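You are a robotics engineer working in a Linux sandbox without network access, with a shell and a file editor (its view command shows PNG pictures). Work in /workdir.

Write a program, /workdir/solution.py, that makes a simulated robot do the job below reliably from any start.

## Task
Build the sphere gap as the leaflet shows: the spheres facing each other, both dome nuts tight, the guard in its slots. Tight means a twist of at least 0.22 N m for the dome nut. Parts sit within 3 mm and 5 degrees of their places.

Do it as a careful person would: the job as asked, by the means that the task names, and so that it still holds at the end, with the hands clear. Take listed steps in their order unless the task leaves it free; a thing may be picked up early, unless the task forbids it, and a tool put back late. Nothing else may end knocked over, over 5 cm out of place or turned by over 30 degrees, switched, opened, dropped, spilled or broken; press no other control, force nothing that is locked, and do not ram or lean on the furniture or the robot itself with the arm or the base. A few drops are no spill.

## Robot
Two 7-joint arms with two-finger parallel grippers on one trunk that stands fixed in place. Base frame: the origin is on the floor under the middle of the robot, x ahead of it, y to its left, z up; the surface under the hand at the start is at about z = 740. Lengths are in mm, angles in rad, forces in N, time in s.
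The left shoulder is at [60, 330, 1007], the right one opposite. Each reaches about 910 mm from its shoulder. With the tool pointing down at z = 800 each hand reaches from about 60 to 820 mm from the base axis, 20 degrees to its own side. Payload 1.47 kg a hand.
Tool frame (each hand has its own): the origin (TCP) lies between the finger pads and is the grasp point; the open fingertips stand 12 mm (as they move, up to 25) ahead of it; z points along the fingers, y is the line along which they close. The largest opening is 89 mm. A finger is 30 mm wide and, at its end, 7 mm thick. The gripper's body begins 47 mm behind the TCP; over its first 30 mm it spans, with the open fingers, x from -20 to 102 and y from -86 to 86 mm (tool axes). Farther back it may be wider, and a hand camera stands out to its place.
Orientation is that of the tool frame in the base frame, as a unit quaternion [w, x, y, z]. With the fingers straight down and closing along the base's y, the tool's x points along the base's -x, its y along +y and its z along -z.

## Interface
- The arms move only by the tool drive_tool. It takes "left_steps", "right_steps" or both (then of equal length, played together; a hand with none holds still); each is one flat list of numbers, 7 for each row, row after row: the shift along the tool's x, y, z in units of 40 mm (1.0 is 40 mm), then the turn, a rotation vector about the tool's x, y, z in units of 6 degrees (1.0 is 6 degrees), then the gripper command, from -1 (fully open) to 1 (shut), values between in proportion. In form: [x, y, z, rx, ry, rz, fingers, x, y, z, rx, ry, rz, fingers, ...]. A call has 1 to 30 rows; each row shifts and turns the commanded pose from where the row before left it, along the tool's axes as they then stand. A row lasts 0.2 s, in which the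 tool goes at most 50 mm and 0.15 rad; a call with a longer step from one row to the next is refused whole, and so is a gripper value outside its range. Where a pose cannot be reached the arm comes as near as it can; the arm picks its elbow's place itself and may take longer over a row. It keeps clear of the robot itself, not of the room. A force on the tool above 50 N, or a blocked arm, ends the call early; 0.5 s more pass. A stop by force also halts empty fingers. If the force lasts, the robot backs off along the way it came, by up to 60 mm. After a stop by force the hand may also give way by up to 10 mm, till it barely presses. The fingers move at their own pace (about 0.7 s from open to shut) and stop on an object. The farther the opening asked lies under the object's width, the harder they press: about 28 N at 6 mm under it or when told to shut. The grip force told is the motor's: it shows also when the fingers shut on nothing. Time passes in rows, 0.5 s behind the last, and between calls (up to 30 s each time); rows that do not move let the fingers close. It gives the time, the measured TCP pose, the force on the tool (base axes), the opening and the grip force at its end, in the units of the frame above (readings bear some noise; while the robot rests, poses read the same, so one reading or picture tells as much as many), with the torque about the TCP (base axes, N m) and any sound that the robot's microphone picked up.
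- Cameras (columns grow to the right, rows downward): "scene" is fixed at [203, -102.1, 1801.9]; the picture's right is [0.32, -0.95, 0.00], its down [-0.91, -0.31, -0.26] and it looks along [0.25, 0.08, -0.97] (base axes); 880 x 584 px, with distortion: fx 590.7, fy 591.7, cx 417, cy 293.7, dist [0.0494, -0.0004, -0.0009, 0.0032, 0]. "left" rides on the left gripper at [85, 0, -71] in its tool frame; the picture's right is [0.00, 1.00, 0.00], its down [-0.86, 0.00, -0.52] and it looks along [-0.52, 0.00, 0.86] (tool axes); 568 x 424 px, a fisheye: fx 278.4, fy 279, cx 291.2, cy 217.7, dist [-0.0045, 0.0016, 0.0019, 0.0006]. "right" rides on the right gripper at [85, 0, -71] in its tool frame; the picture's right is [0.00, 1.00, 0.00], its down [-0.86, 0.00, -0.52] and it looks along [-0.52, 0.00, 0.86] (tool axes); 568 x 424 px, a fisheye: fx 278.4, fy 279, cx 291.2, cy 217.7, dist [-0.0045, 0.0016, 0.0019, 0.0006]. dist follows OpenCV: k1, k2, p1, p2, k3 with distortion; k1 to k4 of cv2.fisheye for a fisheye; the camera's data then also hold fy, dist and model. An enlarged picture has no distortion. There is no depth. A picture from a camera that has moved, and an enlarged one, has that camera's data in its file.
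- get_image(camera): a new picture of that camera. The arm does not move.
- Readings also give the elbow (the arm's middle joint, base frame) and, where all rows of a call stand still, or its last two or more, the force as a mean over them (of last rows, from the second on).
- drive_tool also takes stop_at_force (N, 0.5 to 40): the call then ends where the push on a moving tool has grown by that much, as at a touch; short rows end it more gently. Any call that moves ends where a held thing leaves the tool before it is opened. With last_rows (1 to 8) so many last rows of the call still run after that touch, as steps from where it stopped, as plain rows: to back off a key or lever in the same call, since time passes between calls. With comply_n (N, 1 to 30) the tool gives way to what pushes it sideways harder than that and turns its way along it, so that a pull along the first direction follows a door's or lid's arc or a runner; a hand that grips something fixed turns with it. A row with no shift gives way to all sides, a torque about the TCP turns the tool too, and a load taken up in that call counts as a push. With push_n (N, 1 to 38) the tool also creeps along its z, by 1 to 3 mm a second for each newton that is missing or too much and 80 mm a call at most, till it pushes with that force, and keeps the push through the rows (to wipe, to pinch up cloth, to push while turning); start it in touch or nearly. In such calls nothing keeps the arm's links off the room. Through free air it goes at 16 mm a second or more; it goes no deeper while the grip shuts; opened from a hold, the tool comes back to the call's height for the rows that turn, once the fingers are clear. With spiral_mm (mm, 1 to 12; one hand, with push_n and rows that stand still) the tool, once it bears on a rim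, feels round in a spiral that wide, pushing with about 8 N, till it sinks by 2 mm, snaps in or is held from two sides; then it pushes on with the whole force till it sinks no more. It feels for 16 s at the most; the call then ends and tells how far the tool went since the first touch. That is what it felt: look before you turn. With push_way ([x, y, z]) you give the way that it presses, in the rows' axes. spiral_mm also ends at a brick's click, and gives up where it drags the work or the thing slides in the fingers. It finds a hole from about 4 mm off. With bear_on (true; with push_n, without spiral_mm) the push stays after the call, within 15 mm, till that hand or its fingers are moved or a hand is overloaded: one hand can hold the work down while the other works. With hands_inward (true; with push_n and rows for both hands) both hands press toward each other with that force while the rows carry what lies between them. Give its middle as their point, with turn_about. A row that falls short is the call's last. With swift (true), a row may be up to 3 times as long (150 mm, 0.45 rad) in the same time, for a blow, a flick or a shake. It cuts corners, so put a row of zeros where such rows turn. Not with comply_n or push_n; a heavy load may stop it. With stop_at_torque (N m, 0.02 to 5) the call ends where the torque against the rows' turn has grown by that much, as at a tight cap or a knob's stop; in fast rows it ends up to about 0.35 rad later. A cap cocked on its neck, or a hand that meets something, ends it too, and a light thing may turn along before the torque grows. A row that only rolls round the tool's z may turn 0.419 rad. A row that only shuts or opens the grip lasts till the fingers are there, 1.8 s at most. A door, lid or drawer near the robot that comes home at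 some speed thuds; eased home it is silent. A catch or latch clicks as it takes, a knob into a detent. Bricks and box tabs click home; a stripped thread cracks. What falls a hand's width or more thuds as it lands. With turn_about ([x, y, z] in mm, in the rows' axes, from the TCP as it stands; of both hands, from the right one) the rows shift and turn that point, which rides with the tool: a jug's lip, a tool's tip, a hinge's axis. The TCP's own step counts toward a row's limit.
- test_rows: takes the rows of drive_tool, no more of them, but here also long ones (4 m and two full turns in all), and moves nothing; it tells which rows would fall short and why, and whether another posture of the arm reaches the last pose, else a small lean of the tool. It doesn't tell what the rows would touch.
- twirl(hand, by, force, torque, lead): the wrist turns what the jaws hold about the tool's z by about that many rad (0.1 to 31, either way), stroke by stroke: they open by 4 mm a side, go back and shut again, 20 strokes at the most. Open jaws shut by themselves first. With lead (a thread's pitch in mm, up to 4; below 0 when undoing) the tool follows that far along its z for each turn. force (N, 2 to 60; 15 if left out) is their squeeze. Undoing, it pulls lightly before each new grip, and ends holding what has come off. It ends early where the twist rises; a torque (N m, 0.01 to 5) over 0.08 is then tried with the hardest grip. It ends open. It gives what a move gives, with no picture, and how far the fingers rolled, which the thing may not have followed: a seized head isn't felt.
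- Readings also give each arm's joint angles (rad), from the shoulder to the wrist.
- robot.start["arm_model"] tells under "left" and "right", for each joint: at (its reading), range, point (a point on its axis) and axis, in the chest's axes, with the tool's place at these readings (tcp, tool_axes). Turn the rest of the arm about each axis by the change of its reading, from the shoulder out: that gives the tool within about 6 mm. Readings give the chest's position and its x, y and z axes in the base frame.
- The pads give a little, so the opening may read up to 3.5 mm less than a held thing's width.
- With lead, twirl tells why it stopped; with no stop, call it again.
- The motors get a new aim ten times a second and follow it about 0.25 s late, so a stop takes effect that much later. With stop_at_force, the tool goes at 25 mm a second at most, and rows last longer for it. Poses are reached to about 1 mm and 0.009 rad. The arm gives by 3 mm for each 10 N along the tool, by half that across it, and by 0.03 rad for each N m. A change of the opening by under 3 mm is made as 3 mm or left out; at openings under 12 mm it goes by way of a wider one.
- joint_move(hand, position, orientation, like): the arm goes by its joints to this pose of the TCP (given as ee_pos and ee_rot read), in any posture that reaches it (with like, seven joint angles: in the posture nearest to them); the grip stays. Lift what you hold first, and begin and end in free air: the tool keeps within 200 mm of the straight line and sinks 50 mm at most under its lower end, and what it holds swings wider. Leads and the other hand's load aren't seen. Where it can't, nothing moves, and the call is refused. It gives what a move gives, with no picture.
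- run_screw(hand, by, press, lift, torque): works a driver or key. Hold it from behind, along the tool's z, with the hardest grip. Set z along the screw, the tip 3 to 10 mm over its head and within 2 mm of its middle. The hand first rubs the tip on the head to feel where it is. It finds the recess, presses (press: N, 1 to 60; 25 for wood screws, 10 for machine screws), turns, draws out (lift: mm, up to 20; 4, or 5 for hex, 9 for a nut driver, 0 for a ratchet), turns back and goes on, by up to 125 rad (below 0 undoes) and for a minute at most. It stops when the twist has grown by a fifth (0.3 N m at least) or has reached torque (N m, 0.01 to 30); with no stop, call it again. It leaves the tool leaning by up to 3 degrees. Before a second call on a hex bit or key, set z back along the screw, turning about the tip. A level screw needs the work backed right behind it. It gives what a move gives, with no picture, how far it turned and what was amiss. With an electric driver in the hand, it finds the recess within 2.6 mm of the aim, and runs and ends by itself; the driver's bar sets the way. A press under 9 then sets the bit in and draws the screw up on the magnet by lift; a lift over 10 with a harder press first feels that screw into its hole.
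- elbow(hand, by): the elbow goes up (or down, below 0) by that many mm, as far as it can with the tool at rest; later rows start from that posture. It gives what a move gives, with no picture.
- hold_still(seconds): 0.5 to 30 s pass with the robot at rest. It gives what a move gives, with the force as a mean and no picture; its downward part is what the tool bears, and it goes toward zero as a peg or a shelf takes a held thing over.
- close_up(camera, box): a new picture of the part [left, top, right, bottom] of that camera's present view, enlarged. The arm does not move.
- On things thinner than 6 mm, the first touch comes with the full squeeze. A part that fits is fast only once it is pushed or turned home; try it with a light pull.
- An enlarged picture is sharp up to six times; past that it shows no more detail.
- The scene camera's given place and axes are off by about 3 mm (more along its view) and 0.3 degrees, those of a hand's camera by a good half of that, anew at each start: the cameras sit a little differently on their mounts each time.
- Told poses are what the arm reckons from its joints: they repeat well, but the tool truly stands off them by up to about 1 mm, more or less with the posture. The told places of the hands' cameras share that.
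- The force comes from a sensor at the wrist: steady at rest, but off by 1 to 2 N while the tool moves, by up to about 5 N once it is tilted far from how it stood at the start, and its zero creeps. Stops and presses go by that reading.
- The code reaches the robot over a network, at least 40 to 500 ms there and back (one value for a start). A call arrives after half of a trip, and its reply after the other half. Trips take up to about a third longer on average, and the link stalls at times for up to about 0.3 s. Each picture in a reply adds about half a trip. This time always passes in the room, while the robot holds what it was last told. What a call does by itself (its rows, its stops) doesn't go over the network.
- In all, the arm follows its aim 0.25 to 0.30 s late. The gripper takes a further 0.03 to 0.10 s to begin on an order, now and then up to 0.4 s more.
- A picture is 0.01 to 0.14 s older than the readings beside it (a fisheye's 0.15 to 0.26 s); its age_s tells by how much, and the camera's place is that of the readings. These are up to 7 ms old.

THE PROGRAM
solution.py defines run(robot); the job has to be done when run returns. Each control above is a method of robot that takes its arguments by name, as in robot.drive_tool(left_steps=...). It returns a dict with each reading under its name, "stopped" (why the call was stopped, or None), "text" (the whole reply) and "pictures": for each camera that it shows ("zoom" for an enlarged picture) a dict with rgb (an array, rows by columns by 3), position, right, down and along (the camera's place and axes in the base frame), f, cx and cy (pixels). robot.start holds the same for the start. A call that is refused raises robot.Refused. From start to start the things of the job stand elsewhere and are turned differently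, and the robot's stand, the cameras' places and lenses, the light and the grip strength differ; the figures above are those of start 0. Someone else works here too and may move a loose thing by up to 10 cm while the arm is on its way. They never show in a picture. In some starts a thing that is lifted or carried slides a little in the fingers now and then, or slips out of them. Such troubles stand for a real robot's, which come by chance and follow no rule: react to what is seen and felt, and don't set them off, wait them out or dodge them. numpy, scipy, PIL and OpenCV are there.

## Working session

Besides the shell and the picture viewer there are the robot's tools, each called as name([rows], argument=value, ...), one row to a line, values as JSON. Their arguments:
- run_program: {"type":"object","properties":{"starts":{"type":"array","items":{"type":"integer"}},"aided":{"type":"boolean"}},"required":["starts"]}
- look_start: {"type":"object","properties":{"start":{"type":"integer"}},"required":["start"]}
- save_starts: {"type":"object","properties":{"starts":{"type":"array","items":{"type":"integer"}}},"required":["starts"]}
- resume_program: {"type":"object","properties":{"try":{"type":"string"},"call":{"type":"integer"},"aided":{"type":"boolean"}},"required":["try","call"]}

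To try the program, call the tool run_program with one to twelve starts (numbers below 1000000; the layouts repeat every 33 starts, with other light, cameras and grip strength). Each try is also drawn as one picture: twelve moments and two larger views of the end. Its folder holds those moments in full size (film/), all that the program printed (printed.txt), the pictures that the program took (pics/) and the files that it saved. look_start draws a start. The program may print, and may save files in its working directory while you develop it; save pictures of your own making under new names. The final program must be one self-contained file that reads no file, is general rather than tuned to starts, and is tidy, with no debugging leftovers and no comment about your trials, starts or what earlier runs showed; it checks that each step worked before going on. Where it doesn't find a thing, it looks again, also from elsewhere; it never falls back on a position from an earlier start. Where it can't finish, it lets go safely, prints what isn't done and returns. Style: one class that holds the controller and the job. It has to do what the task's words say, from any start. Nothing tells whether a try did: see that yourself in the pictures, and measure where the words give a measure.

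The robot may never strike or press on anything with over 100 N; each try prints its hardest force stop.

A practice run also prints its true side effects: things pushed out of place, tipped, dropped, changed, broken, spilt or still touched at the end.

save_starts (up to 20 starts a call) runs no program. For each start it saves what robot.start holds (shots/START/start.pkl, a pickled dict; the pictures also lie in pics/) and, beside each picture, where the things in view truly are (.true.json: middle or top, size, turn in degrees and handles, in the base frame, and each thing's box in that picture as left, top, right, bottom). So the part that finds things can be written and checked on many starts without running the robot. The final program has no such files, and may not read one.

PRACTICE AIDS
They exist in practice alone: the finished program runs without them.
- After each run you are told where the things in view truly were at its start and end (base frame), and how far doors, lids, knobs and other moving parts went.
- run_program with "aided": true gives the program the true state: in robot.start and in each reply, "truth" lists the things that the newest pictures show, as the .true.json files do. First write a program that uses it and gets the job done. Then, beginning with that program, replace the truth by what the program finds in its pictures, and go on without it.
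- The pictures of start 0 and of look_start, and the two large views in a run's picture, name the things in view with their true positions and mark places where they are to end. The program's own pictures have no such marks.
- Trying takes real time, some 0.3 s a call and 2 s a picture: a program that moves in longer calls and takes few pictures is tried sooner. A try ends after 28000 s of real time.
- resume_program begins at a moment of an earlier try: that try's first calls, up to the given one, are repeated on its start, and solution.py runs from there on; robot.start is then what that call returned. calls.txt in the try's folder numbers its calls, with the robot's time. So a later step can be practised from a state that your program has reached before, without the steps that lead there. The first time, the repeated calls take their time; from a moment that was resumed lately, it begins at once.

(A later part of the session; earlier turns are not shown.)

```bash
cd /workdir && ls -la . dev runs | head -100 && cat dev/a_geom.py
```

```text
.:
total 48
drwxr-xr-x  7 agent agent 4096 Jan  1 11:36 .
drwxr-xr-x 22 root  root  4096 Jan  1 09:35 ..
drwxr-xr-x  2 agent agent 4096 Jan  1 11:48 dev
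-rw-r--r--  1 agent agent  652 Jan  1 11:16 lst.py
drwxr-xr-x  2 agent agent 4096 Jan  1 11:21 pics
drwxr-xr-x 19 agent agent 4096 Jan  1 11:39 runs
drwxr-xr-x 38 agent agent 4096 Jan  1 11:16 shots
-rw-r--r--  1 agent agent 8369 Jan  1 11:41 solution.py
drwxr-xr-x  3 agent agent 4096 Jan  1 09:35 start0

dev:
total 108
drwxr-xr-x 2 agent agent  4096 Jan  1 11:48 .
drwxr-xr-x 7 agent agent  4096 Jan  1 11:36 ..
-rw-r--r-- 1 agent agent  3914 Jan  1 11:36 a_geom.py
-rw-r--r-- 1 agent agent  7785 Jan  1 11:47 b_model.py
-rw-r--r-- 1 agent agent  8267 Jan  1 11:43 c_see.py
-rw-r--r-- 1 agent agent  4080 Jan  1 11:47 dims.py
-rw-r--r-- 1 agent agent  1264 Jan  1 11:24 e1.py
-rw-r--r-- 1 agent agent  1639 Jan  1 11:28 e2.py
-rw-r--r-- 1 agent agent  4443 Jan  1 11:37 e3.py
-rw-r--r-- 1 agent agent 33006 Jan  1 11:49 init.pkl
-rw-r--r-- 1 agent agent  1932 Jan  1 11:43 lib.py
-rw-r--r-- 1 agent agent  2596 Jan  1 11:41 meas.py
-rw-r--r-- 1 agent agent   890 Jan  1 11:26 mont.py
-rw-r--r-- 1 agent agent   670 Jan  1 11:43 t1.py
-rw-r--r-- 1 agent agent  2928 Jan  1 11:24 xlib.py

runs:
total 76
drwxr-xr-x 19 agent agent 4096 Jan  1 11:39 .
drwxr-xr-x  7 agent agent 4096 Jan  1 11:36 ..
drwxr-xr-x  3 agent agent 4096 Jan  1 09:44 002_start1
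drwxr-xr-x  4 agent agent 4096 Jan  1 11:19 004_start0
drwxr-xr-x  4 agent agent 4096 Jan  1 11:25 005_start0
drwxr-xr-x  4 agent agent 4096 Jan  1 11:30 006_start0
drwxr-xr-x  4 agent agent 4096 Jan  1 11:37 007_start0
drwxr-xr-x  4 agent agent 4096 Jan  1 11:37 007_start23
drwxr-xr-x  4 agent agent 4096 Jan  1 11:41 008_start103
drwxr-xr-x  4 agent agent 4096 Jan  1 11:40 008_start104
drwxr-xr-x  4 agent agent 4096 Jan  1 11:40 008_start108
drwxr-xr-x  4 agent agent 4096 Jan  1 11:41 008_start112
drwxr-xr-x  4 agent agent 4096 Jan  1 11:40 008_start113
drwxr-xr-x  4 agent agent 4096 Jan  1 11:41 008_start117
drwxr-xr-x  4 agent agent 4096 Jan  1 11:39 008_start119
drwxr-xr-x  4 agent agent 4096 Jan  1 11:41 008_start121
drwxr-xr-x  4 agent agent 4096 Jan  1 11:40 008_start126
drwxr-xr-x  4 agent agent 4096 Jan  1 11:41 008_start130
drwxr-xr-x  4 agent agent 4096 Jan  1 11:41 008_start99
"""Builds the sphere gap: two posts, two electrodes, two dome nuts and the guard."""
from types import SimpleNamespace as Record

import cv2
import numpy as np
from scipy import ndimage
from scipy.spatial.transform import Rotation

TABLE = 740.0
HANDS = {"left": 1, "right": -1}
FULL_OPENING = 89.0
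UP = np.array([0.0, 0.0, 1.0])
DOWNWARD = np.diag([-1.0, 1.0, -1.0, 1.0])
CAMERA_PLACE = np.array([85.0, 0.0, -71.0])


# ---------------------------------------------------------------- poses

def pose(place=(0, 0, 0), turn=(0, 0, 0)):
    """A 4 x 4 pose from a place and a rotation vector."""
    result = np.eye(4)
    result[:3, :3] = cv2.Rodrigues(np.array(turn, float))[0]
    result[:3, 3] = place
    return result


def poses(places, turns):
    """Many poses at once."""
    places, turns = np.broadcast_arrays(np.array(places, float), np.array(turns, float))
    result = np.tile(np.eye(4), (len(places), 1, 1))
    result[:, :3, :3] = Rotation.from_rotvec(turns.copy()).as_matrix()
    result[:, :3, 3] = places
    return result


def spin(axis, degrees):
    return pose(turn=np.eye(3)["xyz".index(axis)] * np.radians(degrees))


def raised(frame, height):
    return pose(UP * height) @ frame


def inverse(frame):
    return np.linalg.inv(frame)


def carry(frame, points):
    """Points of a frame (or of many frames) in its parent's axes."""
    return points @ np.swapaxes(frame[..., :3, :3], -1, -2) + frame[..., None, :3, 3]


def length(vectors):
    return np.linalg.norm(vectors, axis=-1)


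def unit(vectors):
    return vectors / np.maximum(length(vectors), 1e-9)[..., None]


def turn_of(frame):
    return Rotation.from_matrix(frame[:3, :3]).as_rotvec()


def wrapped(angle):
    return (angle + np.pi) % (2 * np.pi) - np.pi


def lean_and_yaw(tool):
    """Splits a tool's orientation into a turn about the vertical and a lean after it."""
    axis = np.cross(-UP, tool[:3, 2])
    lean = unit(axis) * np.arctan2(length(axis), -tool[2, 2])
    level = pose(turn=-lean) @ tool @ DOWNWARD
    return lean, np.arctan2(level[1, 0], level[0, 0])


def between(start, end, shares, laps=0):
    """Tool poses on the straight way from start to end, with whole extra laps of yaw."""
    (lean0, yaw0), (lean1, yaw1) = lean_and_yaw(start), lean_and_yaw(end)
    shares = np.asarray(shares, float)[:, None]
    yaws = yaw0 + shares * (wrapped(yaw1 - yaw0) + 2 * np.pi * laps)
    places = start[:3, 3] + shares * (end[:3, 3] - start[:3, 3])
    return poses(places, lean0 + shares * (lean1 - lean0)) @ poses((0, 0, 0), yaws * UP) @ DOWNWARD


# ---------------------------------------------------------------- the arm

def arm_state(arm, joints):
    """The tool's pose in the chest's axes and each joint's point and axis."""
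    frame, points, axes = np.eye(4), [], []
    for point, axis, angle in zip(arm.points, arm.axes, joints - arm.zero):
        points.append(frame[:3, :3] @ point + frame[:3, 3])
        axes.append(frame[:3, :3] @ axis)
        step = pose(turn=axis * angle)
        step[:3, 3] = point - step[:3, :3] @ point
        frame = frame @ step
    return frame @ arm.tool, np.array(points), np.array(axes)


def follow(arm, joints, path):
    """The joint angles along a path of tool poses, and the least room left to a joint's end."""
    room = np.inf
    for target in inverse(arm.chest) @ path:
        for _ in range(8):
            tool, points, axes = arm_state(arm, joints)
            miss = np.r_[(target[:3, 3] - tool[:3, 3]) / 300, turn_of(target @ inverse(tool))]
            if length(miss) < 0.01:
                break
            gain = np.c_[np.cross(axes, tool[:3, 3] - points) / 300, axes].T
            joints = joints + gain.T @ np.linalg.solve(gain @ gain.T + 0.003 * np.eye(6), miss)
        else:
            return joints, -np.inf
        room = min(room, (joints - arm.range[:, 0]).min(), (arm.range[:, 1] - joints).min())
    return joints, room
```

```bash
cd /workdir && cat dev/b_model.py dev/c_see.py
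```

```text
# ---------------------------------------------------------------- shapes

def block(paint, x, y, z, role="solid"):
    """A box between the given limits. Roles: solid, clear (see-through), mark (only its rim
    shows) and bulk (takes room, shows no edge)."""
    limits = np.array([(-side, side) if np.isscalar(side) else side for side in (x, y, z)], float)
    return Record(paint=paint, role=role, middle=limits.mean(1), half=np.ptp(limits, axis=1) / 2,
                  round=np.zeros(3, bool))


def drum(paint, radius, z, x=0.0, y=0.0, role="solid"):
    piece = block(paint, (x - radius, x + radius), (y - radius, y + radius), z, role)
    piece.round[:2] = True
    return piece


def ball(paint, radius, z):
    piece = drum(paint, radius, z)
    piece.round[:] = True
    return piece


def packed(pieces):
    return Record(**{key: np.array([getattr(piece, key) for piece in pieces]).reshape(-1, 3)
                     for key in ("middle", "half", "round")})


def distance(solids, points):
    """How far points lie outside a set of solids."""
    offsets = np.abs(points[..., None, :] - solids.middle)
    beyond = np.where(solids.round, -1e3, offsets - solids.half)
    radial = (length(offsets / solids.half * solids.round) - 1) * solids.half[:, 0]
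    beyond[..., 0] = np.where(solids.round[:, 0], radial, beyond[..., 0])
    return (length(np.maximum(beyond, 0)) + np.minimum(beyond.max(-1), 0)).min(-1)


def hidden(solids, points, eye, grow=-0.4):
    """Which points the solids hide from the eye."""
    half = np.maximum(solids.half + grow, 0.05)
    start = (points[:, None] - solids.middle) / half
    way = (eye - points)[:, None] / half + 1e-9
    ends = np.stack([(-1 - start) / way, (1 - start) / way])
    near, far = ends.min(0).max(-1), ends.max(0).min(-1)
    a = (way * way * solids.round).sum(-1) + 1e-12
    b = (start * way * solids.round).sum(-1) / a
    root = b * b - ((start * start * solids.round).sum(-1) - 1) / a
    span = np.sqrt(np.maximum(root, 0))
    return ((np.maximum(near, np.maximum(-b - span, 0)) < np.minimum(far, np.minimum(span - b, 1)))
            & (root > 0)).any(1)


def subdivided(line, scale, spacing):
    steps = np.ceil(length(np.diff(line, axis=0) * scale) / spacing).astype(int)
    return np.concatenate([np.linspace(a, b, n, endpoint=False)
                           for a, b, n in zip(line, line[1:], steps)] + [line[-1:]])


def facets(piece, spacing):
    """A piece's surface as small facets (place, normal, area) and the edges between them
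    (place, direction, the normals at both sides, length)."""
    if piece.round[0]:
        angles = np.linspace(0, 2 * np.pi, 4 * int(4 + piece.half[0] / 2) + 1)
        ring = np.c_[np.cos(angles), np.sin(angles)]
    else:
        corners = np.array([(1, 1), (-1, 1), (-1, -1), (1, -1), (1, 1)], float)
        ring = subdivided(corners, piece.half[:2], spacing)
    if piece.round[2]:
        angles = np.linspace(0.01, np.pi - 0.01, 29)
        side = np.c_[np.sin(angles), -np.cos(angles)]
    else:
        corners = np.array([(0.01, -1), (1, -1), (1, 1), (0.01, 1)])
        side = subdivided(corners, (piece.half[:2].max(), piece.half[2]), spacing)
    grid = np.dstack([side[:, None, :1] * ring, np.tile(side[:, 1:], len(ring))])
    grid = grid * piece.half + piece.middle
    normals = np.cross(grid[:-1, 1:] - grid[1:, :-1], grid[1:, 1:] - grid[:-1, :-1])
    middles = (grid[:-1, :-1] + grid[1:, 1:] + grid[:-1, 1:] + grid[1:, :-1]) / 4
    faces = np.dstack([middles, unit(normals), length(normals) / 2]).reshape(-1, 7)
    normals = unit(normals)
    edges = np.concatenate([
        np.dstack([(a + b) / 2, unit(b - a), one, other, length(b - a)]).reshape(-1, 13)
        for a, b, one, other in (
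            (grid[1:-1, :-1], grid[1:-1, 1:], normals[:-1], normals[1:]),
            (grid[:-1, :-1], grid[1:, :-1], np.roll(normals, 1, axis=1), normals))])
    return faces, edges[(edges[:, 6:9] * edges[:, 9:12]).sum(1) < 0.9999]


def shape(pieces, spacing=2.5):
    """A rigid thing: its solids, samples of its surface and its edges."""
    solids = packed([piece for piece in pieces if piece.role != "mark"])
    opaque = packed([piece for piece in pieces if piece.role in ("solid", "bulk")])
    faces, edges = [], []
    for number, piece in enumerate(pieces):
        skin, rims = facets(piece, spacing)
        if piece.role == "mark":
            rims = rims[rims[:, 2] > piece.middle[2] + piece.half[2] - 1e-6]
            rims[:, 6:12] = np.r_[UP, UP]
        else:
            skin = skin[distance(solids, skin[:, :3] + 0.3 * skin[:, 3:6]) > 0]
            faces.append(np.c_[skin, np.full(len(skin), PAINTS.index(piece.paint))])
            rims = rims[distance(solids, rims[:, :3] + 0.2 * (rims[:, 6:9] + rims[:, 9:12])) > 0.05]
        if piece.role != "bulk":
            edges.append(np.c_[rims, np.full((len(rims), 3), (PAINTS.index(piece.paint),
                                                             piece.role == "mark", number))])
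    faces, edges = np.concatenate(faces), np.concatenate(edges)
    cells = np.unique(np.round(faces[:, :3] / (1.4 * spacing)), axis=0, return_index=True)[1]
    faces = faces[cells]
    sharp = ((edges[:, 6:9] * edges[:, 9:12]).sum(1) < 0.5) | (edges[:, 14] > 0)
    return Record(solids=solids, opaque=opaque, skin=faces[:, :3], normals=faces[:, 3:6],
                  paints=faces[:, 7].astype(int), edges=edges[:, :3], along=edges[:, 3:6],
                  sides=edges[:, 6:12].reshape(-1, 2, 3), weights=edges[:, 12], sharp=sharp,
                  edge_paints=edges[:, 13].astype(int), through=edges[:, 14] > 0, piece=edges[:, 15].astype(int), pieces=pieces)


# ---------------------------------------------------------------- the kit, in mm

PAINTS = ("table", "brass", "copper", "wood", "plate", "steel", "black", "paper", "glass")
SOCKET_X, SOCKET_TOP, SLOT_Y, SLOT_TOP = 75.0, 32.0, 32.0, 23.0
SADDLE_TOP, STUD_TOP, ROD_RADIUS = 104.0, 124.0, 5.0

SHAPES = {
    "base": shape(
        [block("plate", 120, 54, (0, 14))]
        + [piece for side in (1, -1) for piece in (
            drum("steel", 20, (14, SOCKET_TOP), side * SOCKET_X),
            block("black", side * SOCKET_X + np.array([-8.5, 8.5]), 8.5, (20, SOCKET_TOP), "mark"),
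            block("steel", 45, side * SLOT_Y + np.array([-6.8, 6.8]), (14, SLOT_TOP)),
            drum("steel", 5.5, (14, 15), side * 110, 44),
            drum("steel", 5.5, (14, 15), side * 110, -44))]),
    "post": shape(
        [block("steel", 8, 8, (0, 18)), drum("steel", 18, (18, 27)),
         drum("plate", 13, (27, 92), role="bulk"), block("brass", 26, 11, (92, SADDLE_TOP)),
         drum("brass", 10, (SADDLE_TOP, STUD_TOP), role="bulk")]
        + [drum("plate", 18.7, (28.7 + 13 * shed, 30.3 + 13 * shed)) for shed in range(5)], 2),
    "electrode": shape(
        [drum("black", 12, (-61, -29)), drum("steel", ROD_RADIUS, (-29, 27)),
         drum("steel", 7, (27, 32)), ball("copper", 20, (30, 70))], 2),
    "nut": shape([drum("brass", 16.8, (0, 14)), ball("brass", 16.3, (4, 24))], 2),
    "guard": shape(
        [block("glass", 40, 34, (146, 150), "clear"), drum("black", 11, (150, 168))]
        + [piece for side in (1, -1) for piece in (
            block("glass", 40, side * SLOT_Y + np.array([-2, 2]), (0, 146), "clear"),
            block("brass", 40.2, side * SLOT_Y + np.array([-2.2, 2.2]), (20, 28)))], 3),
    "holder": shape(
        [block("wood", 55, 105, (0, 10)), drum("wood", 21, (10, 32), 32, 74),
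         drum("wood", 21, (10, 32), -32, 74)]
        + [piece for y in (-70, 0) for piece in (
            block("wood", 26, (y - 12.5, y + 12.5), (10, 32)),
            block("wood", 12.5, (y - 12.5, y - 6.5), (32, 40)),
            block("wood", 12.5, (y + 6.5, y + 12.5), (32, 40)))], 3),
}


# ---------------------------------------------------------------- pictures

def pixels(view, points):
    """Where points of the base frame show in a view."""
    local = (points - view.camera[:3, 3]) @ view.camera[:3, :3]
    if view.lens is None:
        flat = local[..., :2] / np.maximum(local[..., 2:], 1.0)
    else:
        angle = np.arctan2(length(local[..., :2]), local[..., 2])
        bent = angle * np.polyval(np.r_[view.lens[::-1], 1], angle ** 2)
        flat = unit(local[..., :2]) * bent[..., None]
    return flat * view.focus + view.centre


def sampled(image, places):
    """The image's values at pixel places; zero outside it."""
    flat = places.reshape(-1, 2).astype(np.float32)
    rows = np.pad(flat, ((0, -len(flat) % 512), (0, 0))).reshape(-1, 512, 2)
    values = cv2.remap(image, rows, None, cv2.INTER_LINEAR)
    return values.reshape(-1, *image.shape[2:])[:len(flat)].reshape(places.shape[:-1] + image.shape[2:])


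def in_sight(view, points, others=()):
    """Which points lie in the picture, hidden neither by the hand nor by other things."""
    eye = view.camera[:3, 3]
    free = sampled(view.valid, pixels(view, points)) > 0.99
    for solids, frame, grow in [(view.hand, view.tool, 1.5)] + [
            (thing.shape.opaque, thing.frame, 0.0) for thing in others]:
        back = inverse(frame)
        free[free] = ~hidden(solids, carry(back, points[free]), carry(back, eye[None]), grow)
    return free


def outline(model, frame, view, others=()):
    """The edges of a thing that a view shows: indices, places and directions across them."""
    eye = carry(inverse(frame), view.camera[None, :3, 3])
    rays = unit(eye - model.edges)
    facing = np.einsum("nsk,nk->ns", model.sides, rays) > 0
    rim = facing[:, 0] != facing[:, 1]
    index = np.flatnonzero(rim | (model.sharp & facing[:, 0]))
    outward = model.sides[index].sum(1)
    lifted = model.edges[index] + UP * 2.5 * model.through[index, None]
    keep = ~hidden(model.opaque, lifted, eye)
    keep[keep] = in_sight(view, carry(frame, model.edges[index[keep]]), others)
    index, outward = index[keep], outward[keep]
    rays = rays[index]
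    along = np.where(model.sharp[index, None], model.along[index], np.cross(outward, rays))
    across = np.cross(along, rays)
    weights = model.weights[index] * np.where(model.sharp[index], length(across), 0.8)
    across = unit(across) * np.where((across * outward).sum(1) < 0, -1, 1)[:, None]
    return Record(index=index, places=carry(frame, model.edges[index]), rim=rim[index],
                  across=across @ frame[:3, :3].T, weights=weights)


def edge_marks(model, frame, view, others, reach):
    """Looks across each edge of a thing for the steps in the picture, up to reach mm away."""
    line = outline(model, frame, view, others)
    middle = pixels(view, line.places)
    step = pixels(view, line.places + line.across) - middle
    line.grain = 1 / np.maximum(length(step), 1e-3)
    if not len(middle):
        return None
    count = int(np.clip(reach / np.median(line.grain), 3, 45)) + 2
    offsets = np.arange(-count, count + 1.0)
    step = unit(step)
    places = middle[:, None] + offsets[:, None] * step[:, None]
    beside = step[:, None, ::-1] * (-1.5, 1.5)
    tones = sum(sampled(view.tones, places + k * beside) for k in (-1, 0, 1)) / 3
    slope = length(tones[:, 2:] - tones[:, :-2])
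    slope *= sampled(view.valid, places[:, 1:-1]) > 0.99
    low, peak, high = slope[:, :-2], slope[:, 1:-1], slope[:, 2:]
    crest = (peak > low) & (peak >= high)
    shift = np.clip((high - low) / (2 * (2 * peak - low - high) + 1e-9), -0.5, 0.5)
    line.offsets = (offsets[2:-2] + shift) * line.grain[:, None]
    line.strength = crest * peak ** 2 / (peak ** 2 + view.faint ** 2)
    return line


def pulled(line, moved, width):
    """Where the nearby steps draw each edge, and how firmly."""
    gaps = line.offsets - moved[:, None]
    width = np.hypot(width, 0.7 * line.grain)[:, None]
    pull = line.strength ** 2 * np.exp(-0.5 * (gaps / width) ** 2)
    total = pull.sum(1)
    return (pull * gaps).sum(1) / (total + 1e-9), total / (total + 0.25)


def levers(line, frame):
    """How far each edge moves across itself for a small shift and turn of a frame."""
    arms = (line.places - frame[:3, 3]) @ frame[:3, :3]
    across = line.across @ frame[:3, :3]
    return np.c_[across, np.cross(arms, across)]


def fitted(model, frame, views, others=(), reach=6.0, slack=(10, 10, 10, 0.2, 0.2, 0.2), pivot=None):
    """Moves a thing till its edges lie on the pictures' steps. The slack says how far it may
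    shift and turn along the axes of the pivot. Gives the pose and the share of edges met."""
    pivot = frame if pivot is None else pivot
    held, stiff = inverse(pivot) @ frame, np.diag(1 / np.array(slack, float) ** 2)
    total, met = np.zeros(6), 0.0
    for span in (reach, reach / 2, min(reach / 3, 2.0)):
        now = pivot @ pose(total[:3], total[3:])
        lines = [line for line in (edge_marks(model, now @ held, view, others, span)
                                   for view in views) if line]
        if not lines:
            return frame, 0.0
        gains, change = [levers(line, now) for line in lines], np.zeros(6)
        for width in np.geomspace(span / 2, span / 6, 6):
            matrix, drive = stiff.copy(), -stiff @ (total + change)
            for line, gain in zip(lines, gains):
                gaps, line.firm = pulled(line, gain @ change, width)
                weights = line.firm * line.weights / (4 * (0.25 + line.grain ** 2))
                matrix += gain.T @ (gain * weights[:, None])
                drive += gain.T @ (weights * gaps)
            change += np.linalg.solve(matrix, drive)
        total += change
        met = sum(line.firm @ line.weights for line in lines) / sum(line.weights.sum() for line in lines)
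    return pivot @ pose(total[:3], total[3:]) @ held, met


# ---------------------------------------------------------------- the hand

def tip_lead(opening):
    """How far the fingertips stand ahead of the TCP."""
    return float(np.interp(opening, (0, 22, 34, 50, 70, 89), (25.1, 25.4, 24.8, 23, 19, 12.3)))


def hand_pieces(opening):
    """The gripper in its tool frame: the two pads first, the camera and its stalk last."""
    inner, tip = opening / 2, tip_lead(opening)
    knee_y = np.interp(opening, (0, 34, 89), (53, 69, 87))
    knee_z = np.interp(opening, (0, 34, 89), (-33, -42, -60))
    fingers = [block("black", x, sorted(side * np.array(y)), z) for x, y, z in (
        (16, (inner, inner + 7), (tip - 40, tip)),
        (8, (inner + 5, inner + 14.5), (tip - 45, tip - 8.5)),
        (14, (inner + 1, inner + 20), (-50, tip - 40)),
        (10, (inner + 15, inner + 36), (-70, tip - 50)),
        (8, (45, knee_y), (-90, knee_z))) for side in (1, -1)]
    return fingers + [
        block("paper", (-19, 31), 53, (-85, -47)), block("paper", (-30, 37), 53, (-150, -85)),
        block("black", (-57, -30), 18, (-122, -81)), drum("paper", 40, (-300, -150)),
        block("black", (35, 80), 6, (-128, -88)), block("black", (74, 112), 15, (-101, -65))]


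def make_view(picture, tool, opening):
    camera = pose(picture["position"])
    axes = np.array([picture[key] for key in ("right", "down", "along")], float).T
    camera[:3, :3] = Rotation.from_matrix(axes).as_matrix()
    rgb = np.asarray(picture["rgb"], np.float32)
    wide = picture.get("model") == "fisheye"
    logs = np.log(cv2.GaussianBlur(rgb, (0, 0), 0.7) + 12)
    tones = np.dstack([logs.mean(2), 1.5 * (logs[..., 0] - logs[..., 1]), 1.2 * (logs[..., 1] - logs[..., 2])])
    valid = np.zeros(rgb.shape[:2], np.float32)
    valid[2:-2, 2:-2] = 1
    centre = np.array([picture["cx"], picture["cy"]], float)
    if wide:
        valid *= length(np.dstack(np.mgrid[:len(valid), :valid.shape[1]][::-1]) - centre) < 280
    slopes = length(tones[2:] - tones[:-2])
    return Record(camera=camera, told=camera, tool=tool, hand=packed(hand_pieces(opening)[:-2]),
                  focus=np.array([picture["f"], picture.get("fy", picture["f"])]), centre=centre,
                  lens=np.array(picture["dist"]) if wide else None, tones=tones, valid=valid,
                  faint=0.04 + 2 * float(np.median(slopes)), rgb=picture["rgb"])
```

```bash
cd /workdir && cat dev/lib.py dev/e3.py; cat lst.py
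```

```text
import glob,pickle,time,os,sys
for _f in sorted(glob.glob('/workdir/dev/[a-z]_*.py')): exec(compile(open(_f).read(),_f,'exec'))
np.set_printoptions(precision=2,suppress=True,linewidth=170)
def load(s):
    V=pickle.load(open(sorted(glob.glob(f'/workdir/runs/*_start{s}/views.pkl'))[-1],'rb'))
    out=[]
    for p in V:
        v=make_view(p,p['tool'],p['opening']); v.tag=p['tag']; v.side=p['hand']; out.append(v)
    T={}
    for p in V:
        for t in p['truth']: T[(t['name'],tuple(t['centre']))]=t
    return out,list(T.values())
def draw(view,things,others=(),scale=1):
    im=cv2.resize(np.ascontiguousarray(view.rgb),None,fx=scale,fy=scale,interpolation=cv2.INTER_CUBIC)
    for m,F in things:
        l=outline(m,F,view,others)
        for p,r in zip((pixels(view,l.places)+0.5)*scale-0.5,l.rim): cv2.circle(im,(int(p[0]*16),int(p[1]*16)),12,(0,255,0) if r else (0,255,255),-1,cv2.LINE_AA,4)
    return im
def sheet(ims,cols=3,f='/workdir/pics/a.png',size=None):
    if size: ims=[cv2.resize(i,None,fx=size/max(i.shape),fy=size/max(i.shape),interpolation=cv2.INTER_AREA) for i in ims]
    H=max(i.shape[0] for i in ims); W=max(i.shape[1] for i in ims)
    S=np.zeros((H*((len(ims)+cols-1)//cols),W*cols,3),np.uint8)
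    for k,i in enumerate(ims): S[H*(k//cols):H*(k//cols)+i.shape[0],W*(k%cols):W*(k%cols)+i.shape[1]]=i
    cv2.imwrite(f,S[:,:,::-1])
NAMES={'electrode post':'post','sphere electrode':'electrode','dome nut':'nut','spark guard':'guard','electrode holder':'holder'}
MID={'post':62,'electrode':4.5,'nut':12,'guard':84,'holder':20}
def truth_frames(t):
    k=NAMES[t['name']]; B=pose(t['centre'])@spin('z',t['yaw']); c=pose((0,0,-MID[k]))
    if k=='electrode': return [B@spin('y',90-p)@c for p in (4,-4,0,-12,12,-20,20)]
    if k=='post' and t['tilt']>3: return [B@spin('y',r)@spin('x',s*t['tilt'])@c for s in (1,-1) for r in (0,15,-15)]
    return [B@c]
STARTS=[99,103,104,108,112,113,117,119,121,126,130]
import pickle, time
class G:
    def __init__(self, robot):
        self.robot=robot; self.state=dict(robot.start); self.opening={h:89. for h in HANDS}; self.arms={}; self.views=[]
        chest=pose(self.state['chest position']); chest[:3,:3]=np.array(self.state['chest axes']).T
        for h in HANDS:
            m=robot.start['arm_model'][h]; tool=pose(m['tcp']); tool[:3,:3]=np.array(m['tool_axes']).T
            self.arms[h]=Record(points=np.array(m['point']),axes=unit(np.array(m['axis'])),zero=np.array(m['at']),range=np.array(m['range']),tool=tool,chest=chest)
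    def call(self,name,**k):
        r=getattr(self.robot,name)(**k); self.state.update(r); return r
    def tool(self,h):
        w,x,y,z=self.state[h+'_ee_rot']; return pose(self.state[h+'_ee_pos'],Rotation.from_quat([x,y,z,w]).as_rotvec())
    def way(self,h,end):
        start=self.tool(h); best=None
        for laps in (0,1,-1):
            if abs(wrapped(lean_and_yaw(end)[1]-lean_and_yaw(start)[1])+2*np.pi*laps)>2*np.pi: continue
            q,room=follow(self.arms[h],np.array(self.state[h+'_joint angles']),between(start,end,np.linspace(0,1,13)[1:],laps))
            if best is None or room>best[0]: best=(room,laps,q)
            if room>0.1: break
        return best
    def go(self,targets):
        plan={h:self.way(h,T) for h,T in targets.items()}
        n=1
        for h,T in targets.items():
            p=between(self.tool(h),T,np.linspace(0,1,41),plan[h][1]); d=inverse(p[:-1])@p[1:]
            n=max(n,int(np.ceil(40*max(length(d[:,:3,3]).max()/47,Rotation.from_matrix(d[:,:3,:3]).magnitude().max()/0.145))))
        rows={}
        for h,T in targets.items():
            p=between(self.tool(h),T,np.linspace(0,1,n+1),plan[h][1]); d=inverse(p[:-1])@p[1:]
            rows[h]=np.c_[d[:,:3,3]/40,Rotation.from_matrix(d[:,:3,:3]).as_rotvec(degrees=True)/6,np.full(n,1-2*self.opening[h]/89)]
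        for i in range(0,n,30):
            r=self.call('drive_tool',**{h+'_steps':v[i:i+30].ravel().tolist() for h,v in rows.items()})
            if r['stopped']: print('STOP',r['stopped'])
    def shot(self,h,box=None,tag=''):
        r=self.call('close_up',camera=h,box=box) if box else self.call('get_image',camera=h)
        p=dict(r['pictures']['zoom' if box else h]); p['hand']=h; p['tool']=self.tool(h); p['opening']=self.state[h+'_gripper_width']; p['tag']=tag; p['truth']=r.get('truth')
        self.views.append(p)
    def zoom(self,h,P,rad,tag=''):
        d=carry(inverse(self.tool(h)),np.array([P],float))[0]-CAMERA_PLACE; a=np.radians(31.1)
        c=np.array([d[1],d@[-np.cos(a),0,-np.sin(a)],d@[-np.sin(a),0,np.cos(a)]]); rr=np.hypot(*c[:2])
        u=c[:2]/rr*np.arctan2(rr,c[2])*278.7+[291.2,217.7]; w=max(40,278.7*np.arctan(rad/length(d)))
        box=[int(max(0,u[0]-w)),int(max(0,u[1]-w)),int(min(568,u[0]+w)),int(min(424,u[1]+w))]
        if box[2]-box[0]>30 and box[3]-box[1]>30: self.shot(h,box,tag)
def run(robot):
    g=G(robot)
    tr=robot.start['truth']; tr=tr if isinstance(tr,list) else tr['things']
    # rough base place from the wide start pictures: red-brown blob near the middle
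    best=None
    xs,ys=np.arange(300,700,4.),np.arange(-300,350,4.)
    P=np.stack(np.meshgrid(xs,ys,[754.],indexing='ij'),-1)[:,:,0]; acc=0
    for h in HANDS:
        c=robot.start['pictures'][h]; d=P-c['position']; x,y,z=d@c['right'],d@c['down'],d@c['along']; r=np.hypot(x,y); th=np.arctan2(r,z)
        im=cv2.remap(c['rgb'],np.float32(c['cx']+c['f']*x/r*th),np.float32(c['cy']+c['f']*y/r*th),1).astype(float)+5
        acc=acc+((im[...,0]/im[...,1]>1.25)&(im[...,1]/im[...,2]<1.3))
    s=ndimage.uniform_filter(acc*1.,(27,60),mode='constant'); i,j=np.unravel_index(s.argmax(),s.shape); bx,by=xs[i],ys[j]
    for k,(dx,dy,yaw) in enumerate([(-110,170,15),(-60,190,100),(50,160,185),(-20,260,275)]):
        g.go({h:pose((bx+dx,by+s*dy,1075))@spin('z',s*yaw)@DOWNWARD for h,s in HANDS.items()})
        for h in HANDS: g.shot(h,tag='wide')
        if k in(0,2):
            for h in HANDS: g.zoom(h,[bx,by,760],135,'base')
        if ZOOMS and k!=1:
            for t in {(t['name'],tuple(t['centre'])):t for v in g.views for t in v['truth']}.values():
                rad={'electrode post':75,'sphere electrode':80,'dome nut':40,'spark guard':105,'electrode holder':130}.get(t['name'])
                if rad: g.zoom('left' if t['centre'][1]>by else 'right',t['centre'],rad,t['name'])
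    pickle.dump(g.views,open('views.pkl','wb'))
import json,sys,glob,os
for s in sorted(int(x) for x in os.listdir('shots')):
    th={}
    for c in ['scene','left','right']:
        for t in json.load(open(f'shots/{s}/pics/000_{c}.true.json'))['things']:
            th[(t['name'],tuple(t['centre']))]=t
    sc=json.load(open(f'shots/{s}/pics/000_scene.json'))
    print('==',s,sc['position'],sc['f'])
    for k in sorted(th):
        t=th[k]
        if t['name'] in('varistor','arrester housing'): continue
        print('   ',t['name'],t['centre'],t['yaw'],t['tilt'], t['size'] if s<2 else '', {k:v for k,v in t.items() if k not in ('name','centre','yaw','tilt','size','box','foot_top_z')} or '')
```

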